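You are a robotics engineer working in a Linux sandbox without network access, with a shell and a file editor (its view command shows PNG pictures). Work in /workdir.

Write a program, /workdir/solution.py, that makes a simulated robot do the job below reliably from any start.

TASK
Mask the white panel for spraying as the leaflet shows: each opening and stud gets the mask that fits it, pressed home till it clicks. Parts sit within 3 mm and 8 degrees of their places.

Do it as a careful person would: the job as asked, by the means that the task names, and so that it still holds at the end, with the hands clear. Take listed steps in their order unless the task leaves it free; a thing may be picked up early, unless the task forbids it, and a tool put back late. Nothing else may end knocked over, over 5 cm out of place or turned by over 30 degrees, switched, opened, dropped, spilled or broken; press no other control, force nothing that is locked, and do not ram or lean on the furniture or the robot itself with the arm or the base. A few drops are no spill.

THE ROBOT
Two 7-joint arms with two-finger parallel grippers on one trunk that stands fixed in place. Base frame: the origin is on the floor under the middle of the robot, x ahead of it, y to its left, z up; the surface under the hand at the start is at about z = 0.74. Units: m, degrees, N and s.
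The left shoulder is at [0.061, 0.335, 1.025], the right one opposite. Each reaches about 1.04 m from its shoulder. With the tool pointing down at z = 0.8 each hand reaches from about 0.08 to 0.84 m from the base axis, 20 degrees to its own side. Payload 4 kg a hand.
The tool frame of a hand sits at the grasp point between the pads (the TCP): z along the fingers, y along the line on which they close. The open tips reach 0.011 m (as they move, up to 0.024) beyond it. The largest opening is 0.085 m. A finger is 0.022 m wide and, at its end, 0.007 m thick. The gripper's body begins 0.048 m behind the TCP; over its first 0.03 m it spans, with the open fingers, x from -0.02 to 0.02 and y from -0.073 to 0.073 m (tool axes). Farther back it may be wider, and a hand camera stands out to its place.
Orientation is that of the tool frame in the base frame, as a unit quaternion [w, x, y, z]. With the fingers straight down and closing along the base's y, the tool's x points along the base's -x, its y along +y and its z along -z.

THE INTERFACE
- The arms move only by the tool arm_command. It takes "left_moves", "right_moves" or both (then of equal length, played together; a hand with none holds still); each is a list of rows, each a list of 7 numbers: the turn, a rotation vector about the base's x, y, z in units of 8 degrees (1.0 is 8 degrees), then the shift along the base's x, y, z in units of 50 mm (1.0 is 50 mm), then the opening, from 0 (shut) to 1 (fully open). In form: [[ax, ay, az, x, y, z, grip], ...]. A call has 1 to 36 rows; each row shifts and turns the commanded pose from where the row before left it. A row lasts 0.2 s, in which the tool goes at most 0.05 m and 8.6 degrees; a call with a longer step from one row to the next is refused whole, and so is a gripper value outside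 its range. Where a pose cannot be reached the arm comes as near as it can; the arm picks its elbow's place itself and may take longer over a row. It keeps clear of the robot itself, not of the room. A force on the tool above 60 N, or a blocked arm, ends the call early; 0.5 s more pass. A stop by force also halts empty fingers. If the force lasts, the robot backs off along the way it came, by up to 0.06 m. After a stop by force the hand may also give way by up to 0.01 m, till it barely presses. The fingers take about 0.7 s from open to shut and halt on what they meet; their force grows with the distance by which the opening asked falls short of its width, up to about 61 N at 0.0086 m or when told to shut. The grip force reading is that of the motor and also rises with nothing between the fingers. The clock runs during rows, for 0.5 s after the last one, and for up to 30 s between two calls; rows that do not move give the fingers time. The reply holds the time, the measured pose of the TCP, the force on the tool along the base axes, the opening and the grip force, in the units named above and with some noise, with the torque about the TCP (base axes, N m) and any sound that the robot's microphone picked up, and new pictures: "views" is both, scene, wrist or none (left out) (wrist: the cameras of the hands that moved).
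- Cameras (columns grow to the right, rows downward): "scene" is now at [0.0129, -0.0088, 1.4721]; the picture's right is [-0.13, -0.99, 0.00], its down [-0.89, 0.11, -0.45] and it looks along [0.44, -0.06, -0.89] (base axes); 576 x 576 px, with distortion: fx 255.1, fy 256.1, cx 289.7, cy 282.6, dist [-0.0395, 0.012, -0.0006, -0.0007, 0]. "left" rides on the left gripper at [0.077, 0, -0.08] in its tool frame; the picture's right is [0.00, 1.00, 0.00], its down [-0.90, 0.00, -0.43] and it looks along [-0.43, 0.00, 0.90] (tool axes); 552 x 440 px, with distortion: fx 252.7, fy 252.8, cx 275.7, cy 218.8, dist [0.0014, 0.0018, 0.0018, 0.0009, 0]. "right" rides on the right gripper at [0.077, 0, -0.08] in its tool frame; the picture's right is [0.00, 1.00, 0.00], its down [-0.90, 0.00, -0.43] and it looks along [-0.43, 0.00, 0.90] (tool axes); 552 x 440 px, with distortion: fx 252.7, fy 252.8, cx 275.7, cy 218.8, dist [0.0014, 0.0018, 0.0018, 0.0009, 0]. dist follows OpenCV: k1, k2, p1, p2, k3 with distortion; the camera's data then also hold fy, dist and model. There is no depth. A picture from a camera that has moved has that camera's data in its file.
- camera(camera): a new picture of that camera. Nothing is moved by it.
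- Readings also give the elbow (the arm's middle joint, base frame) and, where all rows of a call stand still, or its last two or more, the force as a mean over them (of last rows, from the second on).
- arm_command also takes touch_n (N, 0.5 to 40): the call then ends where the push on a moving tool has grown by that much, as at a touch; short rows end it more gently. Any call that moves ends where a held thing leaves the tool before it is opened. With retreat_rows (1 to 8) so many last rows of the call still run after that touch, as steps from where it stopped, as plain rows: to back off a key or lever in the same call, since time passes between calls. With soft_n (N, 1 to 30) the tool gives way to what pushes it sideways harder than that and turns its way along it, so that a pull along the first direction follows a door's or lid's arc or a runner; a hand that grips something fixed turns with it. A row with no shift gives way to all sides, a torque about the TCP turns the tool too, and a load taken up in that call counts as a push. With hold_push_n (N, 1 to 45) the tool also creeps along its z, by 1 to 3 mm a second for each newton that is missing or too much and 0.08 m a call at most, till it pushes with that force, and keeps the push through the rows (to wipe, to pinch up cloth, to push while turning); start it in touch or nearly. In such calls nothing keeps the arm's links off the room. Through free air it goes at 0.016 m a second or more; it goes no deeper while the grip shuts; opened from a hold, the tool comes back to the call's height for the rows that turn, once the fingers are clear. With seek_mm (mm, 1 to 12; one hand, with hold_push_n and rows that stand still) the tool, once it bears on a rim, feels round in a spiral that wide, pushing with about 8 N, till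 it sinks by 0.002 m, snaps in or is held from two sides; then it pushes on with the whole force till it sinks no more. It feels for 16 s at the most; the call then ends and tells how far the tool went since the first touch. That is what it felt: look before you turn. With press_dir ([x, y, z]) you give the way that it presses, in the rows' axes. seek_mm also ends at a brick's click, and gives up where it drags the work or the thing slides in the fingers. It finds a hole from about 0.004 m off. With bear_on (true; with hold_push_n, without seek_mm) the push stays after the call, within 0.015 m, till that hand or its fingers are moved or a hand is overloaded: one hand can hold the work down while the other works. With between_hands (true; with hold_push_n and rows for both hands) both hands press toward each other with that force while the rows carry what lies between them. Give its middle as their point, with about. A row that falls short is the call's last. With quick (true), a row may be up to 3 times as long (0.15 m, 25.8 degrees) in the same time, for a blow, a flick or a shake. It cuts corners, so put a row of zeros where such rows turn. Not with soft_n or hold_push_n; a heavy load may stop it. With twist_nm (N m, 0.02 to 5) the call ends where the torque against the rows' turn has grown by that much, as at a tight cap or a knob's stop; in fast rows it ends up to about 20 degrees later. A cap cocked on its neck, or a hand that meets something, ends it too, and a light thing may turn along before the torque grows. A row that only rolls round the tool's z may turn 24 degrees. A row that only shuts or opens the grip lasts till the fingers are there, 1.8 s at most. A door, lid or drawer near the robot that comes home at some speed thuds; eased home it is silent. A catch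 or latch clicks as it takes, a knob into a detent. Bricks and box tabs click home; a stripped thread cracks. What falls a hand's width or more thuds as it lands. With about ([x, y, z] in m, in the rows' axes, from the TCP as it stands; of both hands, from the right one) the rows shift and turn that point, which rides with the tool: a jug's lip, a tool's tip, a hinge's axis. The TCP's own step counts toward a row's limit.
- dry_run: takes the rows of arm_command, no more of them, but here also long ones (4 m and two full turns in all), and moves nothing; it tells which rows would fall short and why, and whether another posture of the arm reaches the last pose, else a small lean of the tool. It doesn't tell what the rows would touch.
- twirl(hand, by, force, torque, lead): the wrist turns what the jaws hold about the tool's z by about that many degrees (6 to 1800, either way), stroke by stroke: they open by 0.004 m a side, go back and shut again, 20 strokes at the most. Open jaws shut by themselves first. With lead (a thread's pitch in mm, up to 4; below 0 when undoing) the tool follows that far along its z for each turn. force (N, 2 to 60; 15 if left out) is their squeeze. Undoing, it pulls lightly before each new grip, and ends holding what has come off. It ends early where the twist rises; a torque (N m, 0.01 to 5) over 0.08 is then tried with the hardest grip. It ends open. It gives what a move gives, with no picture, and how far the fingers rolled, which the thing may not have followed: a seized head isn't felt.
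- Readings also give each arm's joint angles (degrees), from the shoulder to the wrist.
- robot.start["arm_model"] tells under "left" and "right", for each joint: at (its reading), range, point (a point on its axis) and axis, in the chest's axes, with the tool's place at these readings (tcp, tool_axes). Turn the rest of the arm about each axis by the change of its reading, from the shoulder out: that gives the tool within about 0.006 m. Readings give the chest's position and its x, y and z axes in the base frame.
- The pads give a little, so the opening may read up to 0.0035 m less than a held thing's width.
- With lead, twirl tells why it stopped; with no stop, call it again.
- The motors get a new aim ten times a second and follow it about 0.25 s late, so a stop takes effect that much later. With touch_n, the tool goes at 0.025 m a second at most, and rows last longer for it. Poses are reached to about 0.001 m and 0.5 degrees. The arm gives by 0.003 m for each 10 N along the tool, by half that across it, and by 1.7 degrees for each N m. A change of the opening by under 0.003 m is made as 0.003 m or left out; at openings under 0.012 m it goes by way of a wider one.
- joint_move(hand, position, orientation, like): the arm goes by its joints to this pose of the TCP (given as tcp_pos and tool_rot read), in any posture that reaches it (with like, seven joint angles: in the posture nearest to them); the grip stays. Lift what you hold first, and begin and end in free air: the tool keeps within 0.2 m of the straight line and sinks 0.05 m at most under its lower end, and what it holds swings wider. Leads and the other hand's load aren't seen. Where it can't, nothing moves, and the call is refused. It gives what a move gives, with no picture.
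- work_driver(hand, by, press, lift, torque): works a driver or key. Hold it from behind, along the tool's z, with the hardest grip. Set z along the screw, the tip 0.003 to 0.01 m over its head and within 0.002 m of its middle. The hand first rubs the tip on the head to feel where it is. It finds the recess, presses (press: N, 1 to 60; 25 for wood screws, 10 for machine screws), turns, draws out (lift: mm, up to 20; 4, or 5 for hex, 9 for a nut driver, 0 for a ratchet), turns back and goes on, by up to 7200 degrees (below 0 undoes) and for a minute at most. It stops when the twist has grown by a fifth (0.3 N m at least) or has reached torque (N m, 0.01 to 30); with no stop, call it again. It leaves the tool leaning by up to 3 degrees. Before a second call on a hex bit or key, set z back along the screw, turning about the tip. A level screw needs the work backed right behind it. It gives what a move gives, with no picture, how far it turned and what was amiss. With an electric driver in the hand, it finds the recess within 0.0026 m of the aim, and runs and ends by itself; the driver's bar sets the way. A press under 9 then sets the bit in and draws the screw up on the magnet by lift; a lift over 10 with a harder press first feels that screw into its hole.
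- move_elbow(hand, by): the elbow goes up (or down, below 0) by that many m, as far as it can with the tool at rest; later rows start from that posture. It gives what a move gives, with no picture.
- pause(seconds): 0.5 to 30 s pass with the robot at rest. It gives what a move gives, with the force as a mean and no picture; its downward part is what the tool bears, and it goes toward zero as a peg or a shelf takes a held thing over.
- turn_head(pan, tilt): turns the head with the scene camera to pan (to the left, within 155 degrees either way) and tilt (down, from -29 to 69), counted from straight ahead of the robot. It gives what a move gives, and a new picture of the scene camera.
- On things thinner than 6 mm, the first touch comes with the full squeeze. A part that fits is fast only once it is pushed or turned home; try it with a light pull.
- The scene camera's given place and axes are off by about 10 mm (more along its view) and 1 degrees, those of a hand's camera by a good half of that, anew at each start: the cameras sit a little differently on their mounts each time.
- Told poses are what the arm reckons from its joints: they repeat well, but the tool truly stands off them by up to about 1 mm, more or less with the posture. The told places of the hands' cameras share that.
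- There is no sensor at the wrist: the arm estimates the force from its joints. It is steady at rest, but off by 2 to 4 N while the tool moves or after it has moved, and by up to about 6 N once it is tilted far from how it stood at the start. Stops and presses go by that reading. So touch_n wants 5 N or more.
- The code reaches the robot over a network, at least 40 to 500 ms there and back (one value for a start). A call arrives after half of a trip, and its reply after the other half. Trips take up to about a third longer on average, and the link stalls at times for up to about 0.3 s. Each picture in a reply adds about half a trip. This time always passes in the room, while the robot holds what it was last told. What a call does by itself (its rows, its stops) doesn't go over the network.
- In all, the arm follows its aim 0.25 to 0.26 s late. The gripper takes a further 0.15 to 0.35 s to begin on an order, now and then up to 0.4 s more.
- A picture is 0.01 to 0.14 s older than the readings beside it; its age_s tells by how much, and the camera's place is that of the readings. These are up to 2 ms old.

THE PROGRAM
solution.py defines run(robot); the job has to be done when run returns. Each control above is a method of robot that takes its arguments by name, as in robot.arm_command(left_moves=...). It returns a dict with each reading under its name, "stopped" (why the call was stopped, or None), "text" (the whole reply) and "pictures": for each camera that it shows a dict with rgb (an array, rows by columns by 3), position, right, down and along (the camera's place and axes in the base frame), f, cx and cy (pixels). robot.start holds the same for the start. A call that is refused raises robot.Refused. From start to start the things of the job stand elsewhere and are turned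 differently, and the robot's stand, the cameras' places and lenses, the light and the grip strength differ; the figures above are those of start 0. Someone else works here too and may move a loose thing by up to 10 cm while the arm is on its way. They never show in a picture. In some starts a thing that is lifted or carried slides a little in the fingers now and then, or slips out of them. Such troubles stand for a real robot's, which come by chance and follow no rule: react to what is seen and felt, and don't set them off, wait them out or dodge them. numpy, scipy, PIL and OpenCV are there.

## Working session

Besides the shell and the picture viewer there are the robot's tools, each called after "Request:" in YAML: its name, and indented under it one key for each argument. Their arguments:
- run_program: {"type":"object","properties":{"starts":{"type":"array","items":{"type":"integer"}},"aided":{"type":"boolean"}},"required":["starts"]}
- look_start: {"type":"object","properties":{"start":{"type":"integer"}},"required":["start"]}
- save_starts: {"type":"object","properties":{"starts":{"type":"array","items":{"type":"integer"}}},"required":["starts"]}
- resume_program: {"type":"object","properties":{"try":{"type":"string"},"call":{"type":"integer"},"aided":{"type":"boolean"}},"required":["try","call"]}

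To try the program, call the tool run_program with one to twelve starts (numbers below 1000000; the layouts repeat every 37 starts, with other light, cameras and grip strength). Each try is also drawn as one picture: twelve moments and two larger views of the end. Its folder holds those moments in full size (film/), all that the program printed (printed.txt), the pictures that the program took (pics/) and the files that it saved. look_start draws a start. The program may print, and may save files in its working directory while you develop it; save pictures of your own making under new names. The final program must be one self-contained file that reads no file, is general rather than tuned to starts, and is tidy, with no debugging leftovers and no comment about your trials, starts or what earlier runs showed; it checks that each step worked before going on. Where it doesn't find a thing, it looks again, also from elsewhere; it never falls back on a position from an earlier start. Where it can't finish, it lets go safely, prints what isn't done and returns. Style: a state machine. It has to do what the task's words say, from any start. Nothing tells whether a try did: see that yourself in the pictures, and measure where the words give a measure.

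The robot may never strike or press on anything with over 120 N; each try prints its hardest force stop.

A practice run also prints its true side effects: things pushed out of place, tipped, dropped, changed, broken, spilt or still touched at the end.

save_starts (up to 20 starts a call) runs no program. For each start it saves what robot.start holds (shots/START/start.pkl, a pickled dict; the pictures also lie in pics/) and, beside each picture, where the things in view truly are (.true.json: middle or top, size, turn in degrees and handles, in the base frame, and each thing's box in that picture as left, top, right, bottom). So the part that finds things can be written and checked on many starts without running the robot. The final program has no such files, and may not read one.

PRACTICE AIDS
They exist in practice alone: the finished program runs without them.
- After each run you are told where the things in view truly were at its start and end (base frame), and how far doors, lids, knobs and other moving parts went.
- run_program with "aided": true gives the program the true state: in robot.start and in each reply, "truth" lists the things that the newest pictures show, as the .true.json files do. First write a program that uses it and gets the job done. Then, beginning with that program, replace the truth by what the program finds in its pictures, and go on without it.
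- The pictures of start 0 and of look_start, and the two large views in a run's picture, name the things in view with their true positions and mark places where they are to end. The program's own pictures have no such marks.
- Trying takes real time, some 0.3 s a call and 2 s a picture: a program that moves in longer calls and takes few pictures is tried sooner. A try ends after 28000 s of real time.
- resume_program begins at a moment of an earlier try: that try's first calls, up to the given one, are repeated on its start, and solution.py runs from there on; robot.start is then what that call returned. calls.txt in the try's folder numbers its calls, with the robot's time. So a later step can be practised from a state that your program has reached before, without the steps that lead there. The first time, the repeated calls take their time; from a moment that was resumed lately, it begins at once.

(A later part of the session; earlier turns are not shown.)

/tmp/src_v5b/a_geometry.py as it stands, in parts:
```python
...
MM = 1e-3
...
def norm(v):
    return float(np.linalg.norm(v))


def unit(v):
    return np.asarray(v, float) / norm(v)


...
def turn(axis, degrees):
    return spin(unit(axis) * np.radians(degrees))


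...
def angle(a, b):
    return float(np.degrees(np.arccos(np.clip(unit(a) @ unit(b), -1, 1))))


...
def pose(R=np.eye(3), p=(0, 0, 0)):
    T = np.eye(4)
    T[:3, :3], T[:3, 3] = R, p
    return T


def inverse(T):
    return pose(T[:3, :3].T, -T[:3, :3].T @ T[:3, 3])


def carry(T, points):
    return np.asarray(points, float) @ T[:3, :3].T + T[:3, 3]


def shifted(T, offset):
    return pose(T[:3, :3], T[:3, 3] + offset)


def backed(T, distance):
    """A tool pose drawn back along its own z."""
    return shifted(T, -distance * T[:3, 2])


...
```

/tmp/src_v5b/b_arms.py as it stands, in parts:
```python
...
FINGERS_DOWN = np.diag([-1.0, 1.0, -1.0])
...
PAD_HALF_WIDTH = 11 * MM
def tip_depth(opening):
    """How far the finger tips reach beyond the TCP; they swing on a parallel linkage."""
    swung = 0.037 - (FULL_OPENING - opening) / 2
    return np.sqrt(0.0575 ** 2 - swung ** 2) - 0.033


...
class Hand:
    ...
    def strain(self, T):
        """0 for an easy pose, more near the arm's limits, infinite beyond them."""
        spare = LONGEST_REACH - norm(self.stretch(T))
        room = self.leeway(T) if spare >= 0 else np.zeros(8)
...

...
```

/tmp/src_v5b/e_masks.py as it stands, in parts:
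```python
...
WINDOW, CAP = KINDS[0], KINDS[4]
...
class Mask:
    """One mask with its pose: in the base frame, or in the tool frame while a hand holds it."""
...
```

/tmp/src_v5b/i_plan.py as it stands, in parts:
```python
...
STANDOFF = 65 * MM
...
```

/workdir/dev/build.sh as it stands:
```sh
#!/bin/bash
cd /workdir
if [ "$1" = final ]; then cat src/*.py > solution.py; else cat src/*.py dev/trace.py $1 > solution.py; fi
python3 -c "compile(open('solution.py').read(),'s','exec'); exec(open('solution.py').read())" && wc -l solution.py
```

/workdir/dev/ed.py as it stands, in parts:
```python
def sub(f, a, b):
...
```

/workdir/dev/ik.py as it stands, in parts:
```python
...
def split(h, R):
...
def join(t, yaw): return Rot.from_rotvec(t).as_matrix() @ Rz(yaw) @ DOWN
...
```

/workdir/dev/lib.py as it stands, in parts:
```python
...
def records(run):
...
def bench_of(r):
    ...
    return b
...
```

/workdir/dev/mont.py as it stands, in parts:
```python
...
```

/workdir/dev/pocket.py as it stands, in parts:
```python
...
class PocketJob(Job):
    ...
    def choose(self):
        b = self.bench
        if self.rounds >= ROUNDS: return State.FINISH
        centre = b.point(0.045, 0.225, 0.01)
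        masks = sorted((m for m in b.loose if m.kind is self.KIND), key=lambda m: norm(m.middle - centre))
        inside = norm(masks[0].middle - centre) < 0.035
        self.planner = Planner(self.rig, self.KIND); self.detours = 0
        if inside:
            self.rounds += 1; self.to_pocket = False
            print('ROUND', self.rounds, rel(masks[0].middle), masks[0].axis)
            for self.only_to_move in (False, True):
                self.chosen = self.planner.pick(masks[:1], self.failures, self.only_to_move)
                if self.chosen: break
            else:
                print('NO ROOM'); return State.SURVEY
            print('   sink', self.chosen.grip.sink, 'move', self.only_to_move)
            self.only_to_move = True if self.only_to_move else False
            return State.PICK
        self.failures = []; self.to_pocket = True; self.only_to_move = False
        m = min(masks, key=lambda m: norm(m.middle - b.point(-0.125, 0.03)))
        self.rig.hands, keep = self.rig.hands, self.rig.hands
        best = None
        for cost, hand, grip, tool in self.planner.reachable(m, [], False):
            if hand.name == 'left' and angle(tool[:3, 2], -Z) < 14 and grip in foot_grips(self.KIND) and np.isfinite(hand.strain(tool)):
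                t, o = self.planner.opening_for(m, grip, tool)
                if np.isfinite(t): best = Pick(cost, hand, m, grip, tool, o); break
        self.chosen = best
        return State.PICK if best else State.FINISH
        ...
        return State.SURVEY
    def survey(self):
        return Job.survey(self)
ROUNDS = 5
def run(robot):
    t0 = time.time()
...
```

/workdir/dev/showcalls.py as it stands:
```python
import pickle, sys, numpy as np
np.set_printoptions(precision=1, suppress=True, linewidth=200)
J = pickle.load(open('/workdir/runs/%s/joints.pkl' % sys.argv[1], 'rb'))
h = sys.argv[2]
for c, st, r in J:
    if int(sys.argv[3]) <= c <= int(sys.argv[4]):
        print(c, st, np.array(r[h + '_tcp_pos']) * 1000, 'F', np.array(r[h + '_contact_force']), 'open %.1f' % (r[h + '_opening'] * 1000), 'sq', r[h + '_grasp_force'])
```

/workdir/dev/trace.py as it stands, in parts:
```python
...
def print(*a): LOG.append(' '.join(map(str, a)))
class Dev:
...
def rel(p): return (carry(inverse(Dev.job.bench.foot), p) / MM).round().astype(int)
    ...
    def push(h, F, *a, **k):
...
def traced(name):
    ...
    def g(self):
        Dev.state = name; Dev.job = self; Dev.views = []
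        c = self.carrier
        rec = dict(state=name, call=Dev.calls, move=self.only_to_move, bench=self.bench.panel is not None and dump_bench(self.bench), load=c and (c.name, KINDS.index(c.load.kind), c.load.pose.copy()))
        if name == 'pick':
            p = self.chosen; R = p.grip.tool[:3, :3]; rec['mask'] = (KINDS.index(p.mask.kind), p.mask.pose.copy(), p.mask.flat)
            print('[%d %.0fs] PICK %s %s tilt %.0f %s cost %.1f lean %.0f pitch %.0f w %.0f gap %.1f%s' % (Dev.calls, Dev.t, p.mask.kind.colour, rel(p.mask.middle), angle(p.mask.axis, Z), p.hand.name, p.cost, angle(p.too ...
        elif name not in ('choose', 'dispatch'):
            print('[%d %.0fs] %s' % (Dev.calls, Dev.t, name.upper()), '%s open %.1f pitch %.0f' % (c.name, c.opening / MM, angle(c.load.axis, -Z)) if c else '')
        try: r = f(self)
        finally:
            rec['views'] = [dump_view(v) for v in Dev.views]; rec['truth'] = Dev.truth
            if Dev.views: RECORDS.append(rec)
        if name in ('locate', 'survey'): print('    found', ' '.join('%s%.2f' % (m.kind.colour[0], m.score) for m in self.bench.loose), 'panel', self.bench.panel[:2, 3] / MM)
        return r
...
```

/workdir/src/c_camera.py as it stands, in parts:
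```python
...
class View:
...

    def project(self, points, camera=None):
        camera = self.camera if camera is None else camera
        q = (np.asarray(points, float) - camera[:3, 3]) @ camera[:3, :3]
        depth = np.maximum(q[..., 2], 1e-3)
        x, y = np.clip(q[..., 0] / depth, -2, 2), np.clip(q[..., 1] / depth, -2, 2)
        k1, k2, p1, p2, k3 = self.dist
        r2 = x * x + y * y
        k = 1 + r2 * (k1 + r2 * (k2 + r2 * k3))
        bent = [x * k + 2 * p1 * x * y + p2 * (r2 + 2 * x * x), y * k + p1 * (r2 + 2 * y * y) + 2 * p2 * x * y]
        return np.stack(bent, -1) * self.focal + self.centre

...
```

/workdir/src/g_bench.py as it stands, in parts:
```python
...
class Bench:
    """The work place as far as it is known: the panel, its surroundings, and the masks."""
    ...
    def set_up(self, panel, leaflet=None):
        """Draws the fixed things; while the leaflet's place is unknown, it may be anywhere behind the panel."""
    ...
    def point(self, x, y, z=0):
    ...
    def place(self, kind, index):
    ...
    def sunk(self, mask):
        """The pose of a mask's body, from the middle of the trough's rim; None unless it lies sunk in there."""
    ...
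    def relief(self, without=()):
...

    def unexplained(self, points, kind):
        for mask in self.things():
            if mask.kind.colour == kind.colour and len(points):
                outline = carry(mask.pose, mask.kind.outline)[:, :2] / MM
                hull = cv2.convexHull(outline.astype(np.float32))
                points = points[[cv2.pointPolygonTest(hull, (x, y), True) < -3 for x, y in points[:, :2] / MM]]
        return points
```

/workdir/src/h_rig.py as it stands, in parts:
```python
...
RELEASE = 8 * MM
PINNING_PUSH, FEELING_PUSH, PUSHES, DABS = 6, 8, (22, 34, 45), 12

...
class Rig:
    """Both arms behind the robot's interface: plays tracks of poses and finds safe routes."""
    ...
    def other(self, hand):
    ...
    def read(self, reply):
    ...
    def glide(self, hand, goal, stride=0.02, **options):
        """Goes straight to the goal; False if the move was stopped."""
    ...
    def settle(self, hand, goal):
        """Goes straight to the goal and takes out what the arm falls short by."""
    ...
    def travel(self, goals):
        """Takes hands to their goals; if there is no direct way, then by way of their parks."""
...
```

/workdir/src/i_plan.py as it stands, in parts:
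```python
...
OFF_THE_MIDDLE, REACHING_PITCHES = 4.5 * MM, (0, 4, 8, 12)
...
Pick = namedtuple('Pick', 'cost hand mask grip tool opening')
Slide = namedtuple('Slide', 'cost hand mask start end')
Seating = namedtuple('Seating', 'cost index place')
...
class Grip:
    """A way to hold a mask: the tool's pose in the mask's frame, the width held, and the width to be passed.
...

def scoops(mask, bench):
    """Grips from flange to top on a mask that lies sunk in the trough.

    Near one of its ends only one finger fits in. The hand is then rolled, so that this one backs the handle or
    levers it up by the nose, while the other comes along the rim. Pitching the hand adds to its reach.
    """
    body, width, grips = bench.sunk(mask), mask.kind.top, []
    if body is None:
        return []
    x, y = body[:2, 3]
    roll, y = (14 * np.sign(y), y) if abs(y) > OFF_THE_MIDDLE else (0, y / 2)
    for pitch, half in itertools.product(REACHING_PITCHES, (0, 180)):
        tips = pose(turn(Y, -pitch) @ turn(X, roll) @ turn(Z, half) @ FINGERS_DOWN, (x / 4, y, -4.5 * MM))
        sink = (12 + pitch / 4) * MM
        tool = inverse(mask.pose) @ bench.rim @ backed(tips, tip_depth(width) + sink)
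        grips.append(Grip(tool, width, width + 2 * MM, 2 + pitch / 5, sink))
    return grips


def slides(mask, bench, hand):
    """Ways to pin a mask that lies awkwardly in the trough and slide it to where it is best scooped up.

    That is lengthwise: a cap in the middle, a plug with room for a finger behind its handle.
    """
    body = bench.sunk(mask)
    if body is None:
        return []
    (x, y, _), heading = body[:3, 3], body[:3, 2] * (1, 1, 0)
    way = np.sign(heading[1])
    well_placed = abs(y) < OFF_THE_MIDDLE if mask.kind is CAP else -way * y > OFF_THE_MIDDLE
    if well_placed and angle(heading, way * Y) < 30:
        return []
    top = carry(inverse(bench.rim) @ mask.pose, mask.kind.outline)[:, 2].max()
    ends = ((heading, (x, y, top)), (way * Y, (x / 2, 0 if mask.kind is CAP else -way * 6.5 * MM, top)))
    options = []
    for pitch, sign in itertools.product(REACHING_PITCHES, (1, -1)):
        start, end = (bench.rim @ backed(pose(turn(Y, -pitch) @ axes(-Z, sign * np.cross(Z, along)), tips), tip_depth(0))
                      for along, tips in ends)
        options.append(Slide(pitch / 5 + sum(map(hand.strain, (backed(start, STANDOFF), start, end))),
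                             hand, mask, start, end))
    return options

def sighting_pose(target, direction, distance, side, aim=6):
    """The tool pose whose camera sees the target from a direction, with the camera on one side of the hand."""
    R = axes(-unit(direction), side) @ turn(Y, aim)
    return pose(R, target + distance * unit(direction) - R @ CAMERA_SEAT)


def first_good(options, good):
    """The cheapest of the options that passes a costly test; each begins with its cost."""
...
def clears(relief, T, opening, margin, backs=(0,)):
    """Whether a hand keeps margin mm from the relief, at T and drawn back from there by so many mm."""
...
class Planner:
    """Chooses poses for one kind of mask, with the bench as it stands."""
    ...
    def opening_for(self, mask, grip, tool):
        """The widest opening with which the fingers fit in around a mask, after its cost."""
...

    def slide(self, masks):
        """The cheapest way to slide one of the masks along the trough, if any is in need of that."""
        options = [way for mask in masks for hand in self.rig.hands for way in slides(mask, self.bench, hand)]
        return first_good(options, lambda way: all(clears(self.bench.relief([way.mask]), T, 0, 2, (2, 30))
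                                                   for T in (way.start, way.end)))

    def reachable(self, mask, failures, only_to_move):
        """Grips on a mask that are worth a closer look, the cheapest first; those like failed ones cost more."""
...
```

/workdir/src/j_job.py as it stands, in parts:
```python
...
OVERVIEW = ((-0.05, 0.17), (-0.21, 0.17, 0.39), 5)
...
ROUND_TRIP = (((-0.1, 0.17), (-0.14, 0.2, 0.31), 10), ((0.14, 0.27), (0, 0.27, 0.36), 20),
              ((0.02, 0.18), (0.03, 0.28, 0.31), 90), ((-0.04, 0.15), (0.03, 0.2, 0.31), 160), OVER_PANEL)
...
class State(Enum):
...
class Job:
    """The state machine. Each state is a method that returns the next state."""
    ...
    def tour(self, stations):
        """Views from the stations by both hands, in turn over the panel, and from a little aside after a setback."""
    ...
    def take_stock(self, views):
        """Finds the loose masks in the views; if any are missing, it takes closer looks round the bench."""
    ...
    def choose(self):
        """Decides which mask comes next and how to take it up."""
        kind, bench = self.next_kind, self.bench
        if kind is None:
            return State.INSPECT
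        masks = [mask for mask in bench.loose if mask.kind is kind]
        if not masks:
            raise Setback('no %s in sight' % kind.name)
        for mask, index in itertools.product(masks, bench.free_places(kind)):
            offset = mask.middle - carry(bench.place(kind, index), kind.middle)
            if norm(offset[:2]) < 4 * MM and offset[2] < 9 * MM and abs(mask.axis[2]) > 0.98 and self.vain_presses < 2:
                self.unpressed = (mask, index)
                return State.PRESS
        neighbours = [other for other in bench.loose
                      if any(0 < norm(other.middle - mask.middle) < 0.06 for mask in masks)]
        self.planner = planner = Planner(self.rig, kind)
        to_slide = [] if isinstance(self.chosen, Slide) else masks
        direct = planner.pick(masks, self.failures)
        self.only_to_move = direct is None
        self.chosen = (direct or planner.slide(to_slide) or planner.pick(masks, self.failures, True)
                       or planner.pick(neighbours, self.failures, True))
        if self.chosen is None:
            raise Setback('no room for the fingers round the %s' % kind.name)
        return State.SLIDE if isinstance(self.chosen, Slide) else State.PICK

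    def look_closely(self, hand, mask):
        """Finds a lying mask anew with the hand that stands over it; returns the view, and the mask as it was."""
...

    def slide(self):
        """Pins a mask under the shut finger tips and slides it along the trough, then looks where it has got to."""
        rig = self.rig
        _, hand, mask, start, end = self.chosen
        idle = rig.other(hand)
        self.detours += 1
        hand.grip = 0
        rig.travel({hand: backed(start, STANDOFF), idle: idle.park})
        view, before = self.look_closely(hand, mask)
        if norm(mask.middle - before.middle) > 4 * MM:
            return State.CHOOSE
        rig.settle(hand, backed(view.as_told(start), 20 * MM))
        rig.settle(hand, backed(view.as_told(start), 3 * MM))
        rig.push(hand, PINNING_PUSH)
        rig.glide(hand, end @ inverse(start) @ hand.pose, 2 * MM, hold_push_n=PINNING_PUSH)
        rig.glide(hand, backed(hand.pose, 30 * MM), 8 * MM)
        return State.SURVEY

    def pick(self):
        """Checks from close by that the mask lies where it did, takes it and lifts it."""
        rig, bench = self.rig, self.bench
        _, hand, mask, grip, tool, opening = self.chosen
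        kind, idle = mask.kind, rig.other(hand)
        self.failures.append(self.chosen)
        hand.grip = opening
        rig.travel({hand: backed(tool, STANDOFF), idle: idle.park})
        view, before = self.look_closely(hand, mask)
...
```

```bash
cd /workdir && python - <<'EOF'
import sys; sys.path.insert(0,'dev')
from ed import *
sub('c', '''    def project(self, points, camera=None):''', '''    def as_told(self, T):
        """A pose on the bench as the arm reckons it in the posture of this view."""
        return self.told @ self.hand.mount_error @ inverse(self.camera) @ T

    def project(self, points, camera=None):''')
s = open('dev/trace.py').read()
s = s.replace("""        elif name not in ('choose', 'dispatch'):""", """        elif name == 'slide':
            p = self.chosen; print('[%d %.0fs] SLIDE %s %s axis %s lean %.0f cost %.1f by %s' % (Dev.calls, Dev.t, p.mask.kind.colour, rel(p.mask.middle), p.mask.axis, angle(p.start[:3, 2], -Z), p.cost, (p.end - p.start)[:3, 3] / MM))
        elif name not in ('choose', 'dispatch'):""")
open('dev/trace.py', 'w').write(s)
s = open('dev/pocket.py').read()
a, b = s.index("            for self.only_to_move in (False, True):"), s.index("        self.failures = []; self.to_pocket = True")
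s = s[:a] + """            keep = b.loose; P = self.planner
            to_slide = [] if isinstance(self.chosen, Slide) else masks[:1]
            direct = P.pick(masks[:1], self.failures); self.only_to_move = direct is None
            self.chosen = direct or P.slide(to_slide) or P.pick(masks[:1], self.failures, True)
            if not self.chosen:
                print('NO ROOM'); return State.SURVEY
            if isinstance(self.chosen, Slide):
                print('   slide'); return State.SLIDE
            print('   sink %.3f' % self.chosen.grip.sink, 'move', self.only_to_move)
            return State.PICK
""" + s[b:]
s = s.replace("ROUNDS = 5", "ROUNDS = 12").replace("""    def survey(self):
        return Job.survey(self)
""", """    def survey(self):
        self.take_stock(self.tour((OVERVIEW,) + ROUND_TRIP[:3]))
        return State.CHOOSE
""")
open('dev/pocket.py', 'w').write(s)
EOF
cat > dev/rounds.py <<'EOF'
import glob,re,sys
for f in sorted(glob.glob('/workdir/runs/%s*/log.txt' % sys.argv[1])):
    t=open(f).read()
    for blk in t.split('ROUND')[1:]:
        L=blk.splitlines()
        pick=next((l for l in L if 'PICK' in l or 'SLIDE' in l),'')
        res='LIFTED' if 'LIFTED' in blk else next((l for l in L if l.startswith(('pick:','slide:','NO ROOM'))),'-')
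        if 'NO ROOM' in blk: pick=''
        print(f.split('/')[3][4:], L[0].strip().ljust(36), L[1].strip()[:10].ljust(10), re.sub(r'.*(PICK|SLIDE) (\w+).*(lean \d+).*(w \d+|by .*).*',r'\2 \3 \4',pick).ljust(36), res[:45])
EOF
dev/build.sh dev/pocket.py
```

```text
2470 solution.py
```

Request:
run_program:
  starts: [440,477,430]

```text
start 440: the program ran to its end; ended at 361 s after 186 calls; force stops 0; side effects: none; picture: runs/061_start440/film.png
truly, at the start (base frame, m): window mask middle [0.566, 0.349, 0.755], turned -2.0 degrees; slot mask middle [0.595, 0.116, 0.748], turned -99.0 degrees; slot mask middle [0.757, 0.302, 0.748], turned -156.0 degrees; large masking plug middle [0.61, 0.044, 0.757], turned 177.0 degrees; medium masking plug middle [0.823, 0.122, 0.749], turned 27.0 degrees; medium masking plug middle [0.706, -0.321, 0.749], turned 29.0 degrees; masking cap middle [0.563, 0.014, 0.746], turned -49.0 degrees; masking cap middle [0.602, -0.106, 0.746], turned 31.0 degrees; masking cap middle [0.565, -0.243, 0.746], turned -145.0 degrees; small masking plug middle [0.773, 0.22, 0.75], turned -104.0 degrees; small masking plug middle [0.544, 0.1, 0.747], turned -4.0 degrees; small masking plug middle [0.577, -0.066, 0.747], turned 19.0 degrees; small masking plug middle [0.567, 0.167, 0.747], turned 58.0 degrees; sample cover middle [0.635, 0.46, 0.755], turned 0.0 degrees; brown mailer right inner wall middle [0.515, 0.543, 0.741], turned to 0.0 degrees (shut 90.0, open 0.0); brown mailer right wall top middle [0.515, 0.575, 0.741], turned to 0.0 degrees (shut 90.0, open 0.0)
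truly, at the end (base frame, m): window mask middle [0.566, 0.349, 0.755], turned -2.0 degrees; slot mask middle [0.595, 0.116, 0.748], turned -99.0 degrees; slot mask middle [0.757, 0.302, 0.748], turned -156.0 degrees; large masking plug middle [0.61, 0.044, 0.757], turned 177.0 degrees; medium masking plug middle [0.823, 0.122, 0.749], turned 27.0 degrees; medium masking plug middle [0.706, -0.321, 0.749], turned 29.0 degrees; masking cap middle [0.563, 0.014, 0.746], turned -49.0 degrees; masking cap middle [0.602, -0.106, 0.746], turned 31.0 degrees; masking cap middle [0.565, -0.243, 0.746], turned -145.0 degrees; small masking plug middle [0.775, 0.231, 0.75], turned -13.0 degrees; small masking plug middle [0.544, 0.1, 0.747], turned -4.0 degrees; small masking plug middle [0.577, -0.066, 0.747], turned 19.0 degrees; small masking plug middle [0.567, 0.167, 0.747], turned 58.0 degrees; brown mailer right inner wall middle [0.515, 0.543, 0.741], turned to 0.0 degrees (shut 90.0, open 0.0); brown mailer right wall top middle [0.515, 0.575, 0.741], turned to 0.0 degrees (shut 90.0, open 0.0); brown mailer right front ear middle [0.428, 0.614, 0.741], turned to -0.0 degrees (shut 90.0, open 0.0)
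truly, parts that move: brown mailer right inner wall turns from 90 (shut) to 0 (open) degrees: 0 at the start, 0 to 0 on the way, 0 at the end; brown mailer right wall top turns from 90 (shut) to 0 (open) degrees: 0 at the start, 0 to 0 on the way, 0 at the end; brown mailer right front ear turns from 90 (shut) to 0 (open) degrees: -0 at the start, -0 to -0 on the way, -0 at the end

start 477: the program ran to its end; ended at 369 s after 208 calls; force stops 0; side effects: none; picture: runs/061_start477/film.png
truly, at the start (base frame, m): window mask middle [0.566, 0.349, 0.755], turned -2.0 degrees; slot mask middle [0.595, 0.116, 0.748], turned -99.0 degrees; slot mask middle [0.757, 0.302, 0.748], turned -156.0 degrees; large masking plug middle [0.61, 0.044, 0.757], turned 177.0 degrees; medium masking plug middle [0.823, 0.122, 0.749], turned 27.0 degrees; medium masking plug middle [0.706, -0.321, 0.749], turned 29.0 degrees; masking cap middle [0.563, 0.014, 0.746], turned -49.0 degrees; masking cap middle [0.602, -0.106, 0.746], turned 31.0 degrees; masking cap middle [0.565, -0.243, 0.746], turned -145.0 degrees; small masking plug middle [0.773, 0.22, 0.75], turned -104.0 degrees; small masking plug middle [0.544, 0.1, 0.747], turned -4.0 degrees; small masking plug middle [0.577, -0.066, 0.747], turned 19.0 degrees; small masking plug middle [0.567, 0.167, 0.747], turned 58.0 degrees; sample cover middle [0.635, 0.46, 0.755], turned 0.0 degrees; brown mailer right inner wall middle [0.515, 0.543, 0.741], turned to 0.0 degrees (shut 90.0, open 0.0); brown mailer right wall top middle [0.515, 0.575, 0.741], turned to 0.0 degrees (shut 90.0, open 0.0)
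truly, at the end (base frame, m): window mask middle [0.566, 0.349, 0.755], turned -2.0 degrees; slot mask middle [0.595, 0.116, 0.748], turned -99.0 degrees; slot mask middle [0.757, 0.302, 0.748], turned -156.0 degrees; large masking plug middle [0.61, 0.044, 0.757], turned 177.0 degrees; medium masking plug middle [0.823, 0.122, 0.749], turned 27.0 degrees; medium masking plug middle [0.706, -0.321, 0.749], turned 29.0 degrees; masking cap middle [0.563, 0.014, 0.746], turned -49.0 degrees; masking cap middle [0.602, -0.106, 0.746], turned 31.0 degrees; masking cap middle [0.565, -0.243, 0.746], turned -145.0 degrees; small masking plug middle [0.776, 0.215, 0.75], turned 177.0 degrees; small masking plug middle [0.544, 0.1, 0.747], turned -4.0 degrees; small masking plug middle [0.577, -0.066, 0.747], turned 19.0 degrees; small masking plug middle [0.567, 0.167, 0.747], turned 58.0 degrees; brown mailer right inner wall middle [0.515, 0.543, 0.741], turned to 0.0 degrees (shut 90.0, open 0.0); brown mailer right wall top middle [0.515, 0.575, 0.741], turned to 0.0 degrees (shut 90.0, open 0.0); brown mailer right front ear middle [0.428, 0.614, 0.741], turned to -0.0 degrees (shut 90.0, open 0.0)
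truly, parts that move: brown mailer right inner wall turns from 90 (shut) to 0 (open) degrees: 0 at the start, 0 to 0 on the way, 0 at the end; brown mailer right wall top turns from 90 (shut) to 0 (open) degrees: 0 at the start, 0 to 0 on the way, 0 at the end; brown mailer right front ear turns from 90 (shut) to 0 (open) degrees: -0 at the start, -0 to -0 on the way, -0 at the end

start 430: the program ran to its end; ended at 420 s after 215 calls; force stops 0; side effects: none; picture: runs/061_start430/film.png
truly, at the start (base frame, m): window mask middle [0.474, 0.317, 0.755], turned 97.0 degrees; slot mask middle [0.45, 0.233, 0.748], turned 117.0 degrees; slot mask middle [0.464, 0.164, 0.748], turned -161.0 degrees; large masking plug middle [0.531, -0.04, 0.757], turned 176.0 degrees; medium masking plug middle [0.713, -0.278, 0.749], turned 18.0 degrees; medium masking plug middle [0.467, -0.31, 0.749], turned 152.0 degrees; masking cap middle [0.515, -0.341, 0.746], turned 139.0 degrees; masking cap middle [0.679, -0.332, 0.746], turned 13.0 degrees; masking cap middle [0.475, -0.167, 0.746], turned 77.0 degrees; small masking plug middle [0.76, 0.278, 0.747], turned -19.0 degrees; small masking plug middle [0.712, -0.084, 0.747], turned 95.0 degrees; small masking plug middle [0.675, 0.216, 0.75], turned 180.0 degrees; small masking plug middle [0.591, 0.144, 0.747], turned 164.0 degrees; sample cover middle [0.535, 0.46, 0.755], turned 0.0 degrees; retaining ring middle [0.54, -0.41, 0.748], turned 90.0 degrees; clogged nozzle middle [0.65, -0.437, 0.762], turned 90.0 degrees
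truly, at the end (base frame, m): window mask middle [0.474, 0.317, 0.755], turned 97.0 degrees; slot mask middle [0.45, 0.233, 0.748], turned 117.0 degrees; slot mask middle [0.464, 0.164, 0.748], turned -161.0 degrees; large masking plug middle [0.531, -0.04, 0.757], turned 176.0 degrees; medium masking plug middle [0.713, -0.278, 0.749], turned 18.0 degrees; medium masking plug middle [0.467, -0.31, 0.749], turned 152.0 degrees; masking cap middle [0.515, -0.341, 0.746], turned 139.0 degrees; masking cap middle [0.679, -0.332, 0.746], turned 13.0 degrees; masking cap middle [0.475, -0.167, 0.746], turned 77.0 degrees; small masking plug middle [0.76, 0.278, 0.747], turned -19.0 degrees; small masking plug middle [0.677, 0.235, 0.75], turned -12.0 degrees; small masking plug middle [0.591, 0.144, 0.747], turned 164.0 degrees; sample cover middle [0.535, 0.46, 0.755], turned 0.0 degrees; retaining ring middle [0.54, -0.41, 0.748], turned 90.0 degrees; brown mailer right inner wall middle [0.415, 0.543, 0.741], turned to 0.0 degrees (shut 90.0, open 0.0); air cap middle [0.54, -0.49, 0.758], turned -90.0 degrees
truly, parts that move: brown mailer right inner wall turns from 90 (shut) to 0 (open) degrees: 0 at the start, 0 to 0 on the way, 0 at the end
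```

```bash
cd /workdir && python dev/rounds.py 061; grep -n "stopped\|text" runs/061_*/log.txt | cut -c1-200 | head
```

```text
start430 1 [ 51 215  10] [-0.2  1.  -0. ]     sink 0.012 red lean 14 w 24                     LIFTED
start430 2 [ 47 244  15] [-0.  -0.9 -0.3]     sink 0.000 red lean 0 w 14                      LIFTED
start430 3 [ 52 236  11] [ 0.  -1.  -0.1]     NO ROOM                                         NO ROOM
start430 4 [ 52 236  12] [ 0.  -1.  -0.1]     NO ROOM                                         NO ROOM
start430 5 [ 52 236  12] [ 0.  -1.  -0.1]     NO ROOM                                         NO ROOM
start430 6 [ 52 236  12] [ 0.  -1.  -0.1]     NO ROOM                                         NO ROOM
start430 7 [ 52 236  12] [ 0.  -1.  -0.1]     NO ROOM                                         NO ROOM
start430 8 [ 52 236  10] [-0. -1. -0.]        NO ROOM                                         NO ROOM
start430 9 [ 52 236  10] [-0. -1. -0.]        NO ROOM                                         NO ROOM
start430 10 [ 52 236  11] [ 0.  -1.  -0.1]    NO ROOM                                         NO ROOM
start430 11 [ 52 236  11] [ 0.  -1.  -0.1]    NO ROOM                                         NO ROOM
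start430 12 [ 52 236  12] [ 0.  -1.  -0.1]    NO ROOM                                         NO ROOM
start440 1 [ 48 220  10] [-0.2 -1.  -0. ]     slide      red lean 8 by [-0.7 15.8  0. ]       -
start440 2 [ 50 231  10] [-0. -1. -0.]        NO ROOM                                         NO ROOM
start440 3 [ 50 231  10] [-0. -1. -0.]        slide      red lean 8 by [-2.3  5.   0. ]       -
start440 4 [ 50 231  10] [-0. -1. -0.]        NO ROOM                                         NO ROOM
start440 5 [ 50 231  10] [-0. -1. -0.]        NO ROOM                                         NO ROOM
start440 6 [ 50 231  10] [-0. -1. -0.]        NO ROOM                                         NO ROOM
start440 7 [ 50 231  10] [-0. -1. -0.]        NO ROOM                                         NO ROOM
start440 8 [ 50 231  10] [-0. -1. -0.]        NO ROOM                                         NO ROOM
start440 9 [ 50 231  10] [-0. -1. -0.]        NO ROOM                                         NO ROOM
start440 10 [ 50 231  10] [-0. -1. -0.]       NO ROOM                                         NO ROOM
start440 11 [ 50 231  10] [-0. -1. -0.]       NO ROOM                                         NO ROOM
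start440 12 [ 50 231  10] [-0. -1. -0.]       NO ROOM                                         NO ROOM
start477 1 [ 48 220  10] [-0.2 -1.  -0. ]     slide      red lean 8 by [-0.8 15.9  0. ]       -
start477 2 [ 50 221  10] [-0.2 -1.  -0. ]     sink 0.013 red lean 15 w 24                     LIFTED
start477 3 [ 51 215  10] [ 0.  1. -0.]        NO ROOM                                         NO ROOM
start477 4 [ 51 215  10] [ 0.  1. -0.]        NO ROOM                                         NO ROOM
start477 5 [ 51 215  10] [ 0.  1. -0.]        NO ROOM                                         NO ROOM
start477 6 [ 51 215  10] [ 0.  1. -0.]        NO ROOM                                         NO ROOM
start477 7 [ 51 215  10] [ 0.  1. -0.]        NO ROOM                                         NO ROOM
start477 8 [ 51 215  10] [ 0.  1. -0.]        NO ROOM                                         NO ROOM
start477 9 [ 51 215  10] [ 0.  1. -0.]        NO ROOM                                         NO ROOM
start477 10 [ 51 215  10] [ 0.  1. -0.]       NO ROOM                                         NO ROOM
start477 11 [ 51 215  10] [ 0.  1. -0.]       NO ROOM                                         NO ROOM
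start477 12 [ 51 215  10] [ 0.  1. -0.]       NO ROOM                                         NO ROOM
```

```bash
cd /workdir && cat > dev/t440c.py <<'EOF'
from lib import *
for run in ('061_start430', '061_start440', '061_start477'):
    R = records(run)
    r = R[-2]
    b = bench_of(r)
    centre = b.point(0.045, 0.225, 0.01)
    m = min(b.loose, key=lambda m: norm(m.middle - centre))
    print(run, r['state'], m.kind.name, carry(inverse(b.foot), m.middle)/MM, m.axis, m.flat)
    for c in b.clutter: print('  clutter', len(c), (carry(inverse(b.foot), c).min(0)/MM).round(), (carry(inverse(b.foot), c).max(0)/MM).round())
    rig = Rig(FakeRobot, b); P = Planner(rig, m.kind)
    h = rig.hands[0]
    for g in scoops(m,b):
        tool = m.pose @ g.tool
        print('  scoop', tool[:3,2], h.strain(tool), h.strain(backed(tool, STANDOFF)), P.opening_for(m, g, tool))
EOF
cd dev && python t440c.py; cd ..; grep -n "SLIDE\|SURVEY" runs/061_start440/log.txt | head -5;  python dev/showcalls.py 061_start440 left 21 29; echo; python dev/showcalls.py 061_start440 left 55 64; echo; python dev/showcalls.py 061_start477 left 20 29
```

```text
061_start430 pick small plug [ 47.0684 244.3511  14.8007] [-0.0391 -0.9398 -0.3394] False
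  clutter 640 [-126.  444.   37.] [-54. 486.  37.]
  clutter 371 [-106. -438.   37.] [ -62. -386.   37.]
  clutter 291 [-102. -516.   37.] [ -70. -470.   37.]
  scoop [ 0.0006  0.2419 -0.9703] 0.002183729102035419 0.012682739788425315 (0, np.float64(0.034))
  scoop [ 0.0006  0.2419 -0.9703] 0.0 0.0 (0, np.float64(0.034))
  scoop [ 0.0683  0.2417 -0.9679] 0.0 0.0 (0, np.float64(0.034))
  scoop [ 0.0683  0.2417 -0.9679] 0.0 0.0 (0, np.float64(0.034))
  scoop [ 0.1357  0.2416 -0.9609] 0.0 0.0 (0, np.float64(0.034))
  scoop [ 0.1357  0.2416 -0.9609] 0.0 0.0 (0, np.float64(0.034))
  scoop [ 0.2024  0.2414 -0.9491] 0.0 0.0 (0, np.float64(0.034))
  scoop [ 0.2024  0.2414 -0.9491] 0.0 0.0 (0, np.float64(0.034))
061_start440 slide small plug [ 47.6885 220.106    9.844 ] [-0.2475 -0.9685 -0.0276] True
  clutter 799 [-134.  444.   37.] [-54. 488.  37.]
  clutter 388 [-108. -436.   37.] [ -62. -386.   37.]
  clutter 267 [-102. -512.   37.] [ -70. -468.   37.]
  scoop [-0.0009 -0.2419 -0.9703] inf inf (0, np.float64(0.034))
  scoop [-0.0009 -0.2419 -0.9703] 0.7761619703927145 inf (0, np.float64(0.034))
  scoop [ 0.0668 -0.2422 -0.9679] inf inf (0, np.float64(0.034))
  scoop [ 0.0668 -0.2422 -0.9679] 0.0 0.11357252402512863 (0, np.float64(0.034))
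  scoop [ 0.1341 -0.2424 -0.9609] inf inf (0, np.float64(0.034))
  scoop [ 0.1341 -0.2424 -0.9609] 0.0 0.0 (0, np.float64(0.034))
  scoop [ 0.2008 -0.2427 -0.9491] inf inf (0, np.float64(0.034))
  scoop [ 0.2008 -0.2427 -0.9491] 0.0 0.0 (0, np.float64(0.034))
061_start477 pick slot mask [ 32.3832 301.9036   7.8866] [-0.4042  0.9077 -0.1131] True
  clutter 237 [-152.  370.   38.] [ 30. 376.  38.]
  clutter 213 [134. 370.  37.] [288. 378.  37.]
  clutter 661 [-124.  444.   38.] [-48. 486.  38.]
  clutter 415 [-108. -438.   38.] [ -60. -386.   38.]
  clutter 279 [-102. -514.   38.] [ -68. -470.   38.]
5:[20 27s] SLIDE red [ 48 220  10] axis [-0.2 -1.  -0. ] lean 8 cost 1.6 by [-0.7 15.8  0. ]
237:[52 94s] SLIDE red [ 50 231  10] axis [-0. -1. -0.] lean 8 cost 1.6 by [-2.3  5.   0. ]
21 slide [761.3 214.1 844.7] F [ 1.5 -0.2  0.7] open 0.0 sq 45.6
23 slide [767.3 217.5 800.2] F [ 1.1 -0.6  1.7] open 0.0 sq 45.7
24 slide [767.4 216.2 800.8] F [ 1.7 -1.3  0.4] open 0.0 sq 45.5
25 slide [769.6 216.3 784. ] F [ 0.3 -0.3  0.9] open 0.0 sq 45.2
26 slide [770.  216.  779.5] F [-1.3 -0.9  6.1] open 0.0 sq 46.9
27 slide [770.2 228.5 779.3] F [-0.9 -4.6  5.8] open 0.0 sq 46.4
28 slide [764.3 232.  804.3] F [ 0.7 -1.4 -0.9] open 0.0 sq 45.6
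29 slide [ 599.2  188.3 1077.1] F [ 1.4 -1.4  1. ] open 85.3 sq 0.0

55 slide [770.5 227.4 800.4] F [ 0.3 -1.2  1.9] open 0.0 sq 44.0
56 slide [770.5 227.4 800.6] F [ 0.2 -1.2  1.9] open 0.0 sq 44.3
57 slide [771.4 227.6 783.9] F [ 1.9 -0.9 -0.1] open 0.0 sq 44.2
58 slide [773.1 227.4 783.5] F [ 0.1 -0.8  2.2] open 0.0 sq 43.7
59 slide [772.2 227.3 784.9] F [ 0.8 -0.9  0.8] open 0.0 sq 44.0
60 slide [773.9 227.3 779.9] F [ 0.7 -0.5  6.3] open 0.0 sq 43.9
61 slide [771.  229.6 779.5] F [ 1.5 -4.6  4.4] open 0.0 sq 46.9
62 slide [765.8 231.7 805.9] F [ 0.9 -1.  -0.3] open 0.0 sq 44.2
63 slide [ 598.6  189.9 1076.3] F [ 0.9 -1.3  1.9] open 85.3 sq 0.0

21 locate [737.7  74.7 879.4] F [ 0.3 -0.5 -1.3] open 85.1 sq 0.2
23 locate [737.7  74.7 879.3] F [0.  0.4 0.8] open 85.1 sq 0.1
24 locate [400.1 400.5 959.9] F [ 0.2 -0.4 -1.2] open 85.1 sq 0.1
26 slide [758.8 215.5 844.3] F [ 0.3  0.  -0.6] open 0.0 sq 31.3
28 slide [763.4 215.  799.6] F [ 0.1 -0.5 -0.5] open 0.0 sq 31.1
29 slide [763.3 214.7 800.1] F [ 1.  -0.6 -0.1] open 0.0 sq 31.1
```

```bash
cd /workdir && python dev/showcalls.py 061_start477 left 28 36; cat > dev/t440c.py <<'EOF'
from lib import *
for run in ('060_start411',):
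  for r in records(run)[1:]:
    if not 160 < r['call'] < 170: continue
    b = bench_of(r)
    centre = b.point(0.045, 0.225, 0.01)
    m = min(b.loose, key=lambda m: norm(m.middle - centre))
    print(run, r['state'], r['call'], m.kind.name, carry(inverse(b.foot), m.middle)/MM, m.axis, m.flat)
    for c in b.clutter: print('  clutter', len(c), (carry(inverse(b.foot), c).min(0)/MM).round(), (carry(inverse(b.foot), c).max(0)/MM).round())
    rig = Rig(FakeRobot, b); P = Planner(rig, m.kind)
    h = rig.hands[0]
    for g in scoops(m,b):
        tool = m.pose @ g.tool
        print('  scoop', tool[:3,2], h.strain(tool), h.strain(backed(tool, STANDOFF)), P.opening_for(m, g, tool))
    print([(c, h.name, g.sink) for c, h, g, t in P.reachable(m, [], True)][:10])
EOF
cd dev && python t440c.py
```

```text
28 slide [763.4 215.  799.6] F [ 0.1 -0.5 -0.5] open 0.0 sq 31.1
29 slide [763.3 214.7 800.1] F [ 1.  -0.6 -0.1] open 0.0 sq 31.1
30 slide [763.5 213.5 800. ] F [ 0.5 -0.4 -0.2] open 0.0 sq 31.0
31 slide [766.4 214.8 782.7] F [ 0.6 -0.4 -0.3] open 0.0 sq 31.0
32 slide [766.4 214.8 783.9] F [-0.6 -0.8 -0.4] open 0.0 sq 31.4
33 slide [765.4 213.8 782.8] F [-0.9  0.4 -0.8] open 0.0 sq 31.1
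34 slide [767.4 213.5 779.1] F [-1.1 -0.4  6.2] open 0.0 sq 31.0
35 slide [766.4 229.2 779.9] F [-0.1 -3.3  6.4] open 0.0 sq 28.9
36 slide [760.7 230.3 805. ] F [ 0.  -0.1 -1.3] open 0.0 sq 31.2
060_start411 survey 163 small plug [ 53.0731 233.4388   9.8607] [-0.0018 -0.9996 -0.0276] True
  clutter 779 [-134.  444.   38.] [-54. 486.  38.]
  clutter 389 [-108. -438.   38.] [ -62. -386.   38.]
  clutter 277 [-102. -516.   38.] [ -70. -468.   38.]
  clutter 24 [ 38. 218.  31.] [ 42. 236.  31.]
  scoop [ 0.  0. -1.] inf inf (inf, None)
  scoop [ 0.  0. -1.] inf inf (inf, None)
  scoop [ 0.0698 -0.0001 -0.9976] 0.8402579062480175 1.0337576261046224 (inf, None)
  scoop [ 0.0698 -0.0001 -0.9976] 0.553250559127382 0.7185457072649198 (inf, None)
  scoop [ 0.1392 -0.0003 -0.9903] 0.16708733282195323 0.1793826232004694 (inf, None)
  scoop [ 0.1392 -0.0003 -0.9903] 0.0 0.0 (inf, None)
  scoop [ 0.2079 -0.0004 -0.9781] 0.07237362238919555 0.07899712117239162 (inf, None)
  scoop [ 0.2079 -0.0004 -0.9781] 0.0 0.0 (inf, None)
[(np.float64(2.8177777777777737), 'left', 0.013000000000000001), (np.float64(2.8177777777777737), 'left', 0.013000000000000001), (np.float64(3.6711111111111068), 'left', 0.014), (np.float64(3.6711111111111068), 'left', 0.014), (np.float64(4.559999999999996), 'left', 0.015), (np.float64(4.559999999999996), 'left', 0.015)]
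```

```bash
cd /workdir && python - <<'EOF'
import sys; sys.path.insert(0,'dev')
from ed import *
s = open('src/i_plan.py').read()
a, b = s.index('def scoops('), s.index('def sighting_pose(')
s = s[:a] + '''def scoops(mask, bench):
    """Grips along the trough on a mask that lies sunk in it.

    Near one of its ends only one finger fits in. The hand is then rolled, so that this one backs the handle or
    levers it up by the nose, while the other comes along the rim. Pitching the hand adds to its reach.
    """
    body, length, grips = bench.sunk(mask), mask.kind.top, []
    if body is None:
        return []
    x, y = body[:2, 3]
    width = min(length, np.ptp(mask.kind.outline @ body[1, :3]))
    roll, y = (14 * np.sign(y), y) if abs(y) > OFF_THE_MIDDLE else (0, y / 2)
    for pitch, half in itertools.product(REACHING_PITCHES, (0, 180)):
        tips = pose(turn(Y, -pitch) @ turn(X, roll) @ turn(Z, half) @ FINGERS_DOWN, (x / 4, y, -4.5 * MM))
        sink = (12 + pitch / 4) * MM
        tool = inverse(mask.pose) @ bench.rim @ backed(tips, tip_depth(width) + sink)
        grips.append(Grip(tool, width, length + 2 * MM, 2 + pitch / 5, sink))
    return grips


def shoves(mask, bench, hand):
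    """Ways for the shut fingers to shove a mask that lies awkwardly in the trough to where it is best scooped up.

    That is the middle for a cap; a plug should lie lengthwise with room for a finger behind its handle.
    """
    body, options = bench.sunk(mask), []
    if body is None:
        return []
    (x, y, _), heading = body[:3, 3], body[:3, 2]
    if mask.kind is CAP:
        way, goal, awkward = -np.sign(y), 0, abs(y) > OFF_THE_MIDDLE
    else:
        lengthwise = abs(heading[1]) > 0.75
        way, goal = -np.sign(heading[1] if lengthwise else y), 7.5 * MM
        x, awkward = x + 10 * MM * heading[0], not lengthwise or way * y < OFF_THE_MIDDLE
    outline = carry(inverse(bench.rim) @ mask.pose, mask.kind.outline)
    behind, stop = (way * outline[:, 1]).min() - 3 * MM, goal - min(mask.kind.top, np.ptp(outline[:, 1])) / 2
    for pitch, yaw in itertools.product(REACHING_PITCHES if awkward else (), (90, -90)):
        R = turn(Y, -pitch) @ turn(X, -15 * way) @ turn(Z, yaw) @ FINGERS_DOWN
        edge = R @ (np.sign(R[1, 0] * way) * PAD_HALF_WIDTH, 0, tip_depth(0))
        start, end = (bench.rim @ pose(R, (np.clip(x, -5 * MM, 5 * MM), way * along, 5 * MM) - edge)
                      for along in (behind, stop))
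        strain = sum(map(hand.strain, (backed(start, STANDOFF), start, end)))
        options.append(Shove(pitch / 4 + strain, hand, mask, start, end))
    return options


''' + s[b:]
open('src/i_plan.py', 'w').write(s)
sub('i', "Slide = namedtuple('Slide',", "Shove = namedtuple('Shove',")
sub('i', '''    def slide(self, masks):
        """The cheapest way to slide one of the masks along the trough, if any is in need of that."""
        options = [way for mask in masks for hand in self.rig.hands for way in slides(mask, self.bench, hand)]
        return first_good(options, lambda way: all(clears(self.bench.relief([way.mask]), T, 0, 2, (2, 30))
''', '''    def shove(self, masks):
        """The cheapest way to shove one of the masks along the trough, if any is in need of that."""
        options = [way for mask in masks for hand in self.rig.hands for way in shoves(mask, self.bench, hand)]
        return first_good(options, lambda way: all(clears(self.bench.relief([way.mask]), T, 0, 2, (0, 30))
''')
s = open('src/j_job.py').read()
s = s.replace('SLIDE', 'SHOVE').replace('Slide', 'Shove').replace('to_slide', 'to_shove').replace('planner.slide(', 'planner.shove(')
a, b = s.index('    def slide(self):'), s.index('    def pick(self):')
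s = s[:a] + '''    def shove(self):
        """Sets the shut fingers down behind a mask in the trough, shoves it along, and looks where it has got to."""
        rig = self.rig
        _, hand, mask, start, end = self.chosen
        idle = rig.other(hand)
        self.detours += 1
        hand.grip = 0
        rig.travel({hand: backed(start, STANDOFF), idle: idle.park})
        view, before = self.look_closely(hand, mask)
        if norm(mask.middle - before.middle) > 4 * MM:
            return State.CHOOSE
        for back in (20 * MM, 0):
            rig.settle(hand, backed(view.as_told(start), back))
        rig.push(hand, SKIMMING_PUSH)
        rig.glide(hand, end @ inverse(start) @ hand.pose, 2 * MM, hold_push_n=SKIMMING_PUSH, press_dir=[0, 0, -1])
        rig.glide(hand, shifted(hand.pose, 30 * MM * unit(Z + 4 * (start - end)[:3, 3])), 8 * MM)
        return State.SURVEY

''' + s[b:]
open('src/j_job.py', 'w').write(s)
sub('h', 'PINNING_PUSH, FEELING_PUSH, PUSHES, DABS = 6,', 'SKIMMING_PUSH, FEELING_PUSH, PUSHES, DABS = 5,')
sub('g', '''    def unexplained(self, points, kind):
''', '''    def unexplained(self, points, kind):
        """The points that no known mask accounts for; one that lies sunk shows well beside its place."""
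''')
sub('g', '''                hull = cv2.convexHull(outline.astype(np.float32))
                points = points[[cv2.pointPolygonTest(hull, (x, y), True) < -3 for x, y in points[:, :2] / MM]]''',
'''                hull, margin = cv2.convexHull(outline.astype(np.float32)), 3 if self.sunk(mask) is None else 12
                points = points[[cv2.pointPolygonTest(hull, (x, y), True) < -margin for x, y in points[:, :2] / MM]]''')
for f in ('dev/trace.py', 'dev/pocket.py', 'dev/rounds.py'):
    s = open(f).read().replace('SLIDE', 'SHOVE').replace('Slide', 'Shove').replace('P.slide(', 'P.shove(').replace("'slide", "'shove")
    open(f, 'w').write(s)
EOF
cat > dev/t440b.py <<'EOF'
from lib import *
R = records('059_start440')
r = R[1]
b0 = bench_of(r)
centre = b0.point(0.045, 0.225, 0.01)
m0 = min(b0.loose, key=lambda m: norm(m.middle - centre))
rel0 = inverse(b0.foot) @ m0.pose
mid0 = carry(inverse(b0.foot), m0.middle)
for px, py in ((0.725, 0), (0.725, -0.05), (0.725, -0.1), (0.725, 0.1), (0.675, -0.1), (0.575, 0.1), (0.575, -0.1)):
    b = Bench(); panel = b0.panel.copy(); panel[:2, 3] = px, py
    b.set_up(panel, shifted(b0.leaflets[-1], panel[:3, 3] - b0.panel[:3, 3]))
    out = []
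    for dy in (-0.012, 0, 0.012):
        for yaw in (0, 45, 180, 225):
            T = pose(p=(0.045, 0.225 + dy, mid0[2])) @ pose(turn(Z, yaw)) @ pose(p=-mid0) @ rel0
            m = Mask(m0.kind, b.foot @ T); m.flat = True; b.loose = [m]
            P = Planner(Rig(FakeRobot, b), m.kind)
            p = P.shove([m])
            out.append(('..' if not shoves(m, b, P.rig.hands[0]) else '--') if p is None else '%.0f/%.1f/%.0f' % (np.degrees(np.arcsin(p.start[0, 2])), p.cost, (p.end - p.start)[1, 3] / MM))
    print(px, py, ' '.join(out))
EOF
cd dev && python t440b.py; cd .. && dev/build.sh dev/pocket.py
```

```text
0.725 0 4/1.0/28 4/1.7/28 .. .. 4/1.0/16 4/1.6/16 8/2.1/-16 8/2.0/-16 .. .. 8/2.1/-28 8/2.0/-28
0.725 -0.05 4/1.3/28 8/2.0/28 .. .. 4/1.2/16 8/2.0/16 12/3.0/-16 8/2.6/-16 .. .. 12/3.0/-28 8/2.4/-28
0.725 -0.1 8/2.0/28 8/2.0/28 .. .. 8/2.0/16 8/2.0/16 12/3.9/-16 12/3.2/-16 .. .. 12/3.6/-28 12/3.2/-28
0.725 0.1 4/1.0/28 4/1.7/28 .. .. 4/1.1/16 4/1.8/16 4/1.7/-16 4/1.0/-16 .. .. 4/1.6/-28 4/1.0/-28
0.675 -0.1 -0/0.0/28 -0/0.0/28 .. .. -0/0.0/16 -0/0.0/16 4/1.8/-16 4/1.2/-16 .. .. 4/1.6/-28 4/1.1/-28
0.575 0.1 -0/0.0/28 -0/0.0/28 .. .. -0/0.0/16 -0/0.0/16 0/0.0/-16 0/0.0/-16 .. .. 0/0.0/-28 0/0.0/-28
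0.575 -0.1 -0/0.0/28 -0/0.0/28 .. .. -0/0.0/16 -0/0.0/16 0/0.0/-16 0/0.0/-16 .. .. 0/0.0/-28 0/0.0/-28
2475 solution.py
```

```bash
cd /workdir && python - <<'EOF'
import sys; sys.path.insert(0,'dev')
from ed import *
sub('j', "30 * MM * unit(Z + 4 * (start - end)[:3, 3])), 8 * MM)", "30 * MM * Z), 8 * MM)")
EOF
dev/build.sh dev/pocket.py
```

```text
2475 solution.py
```

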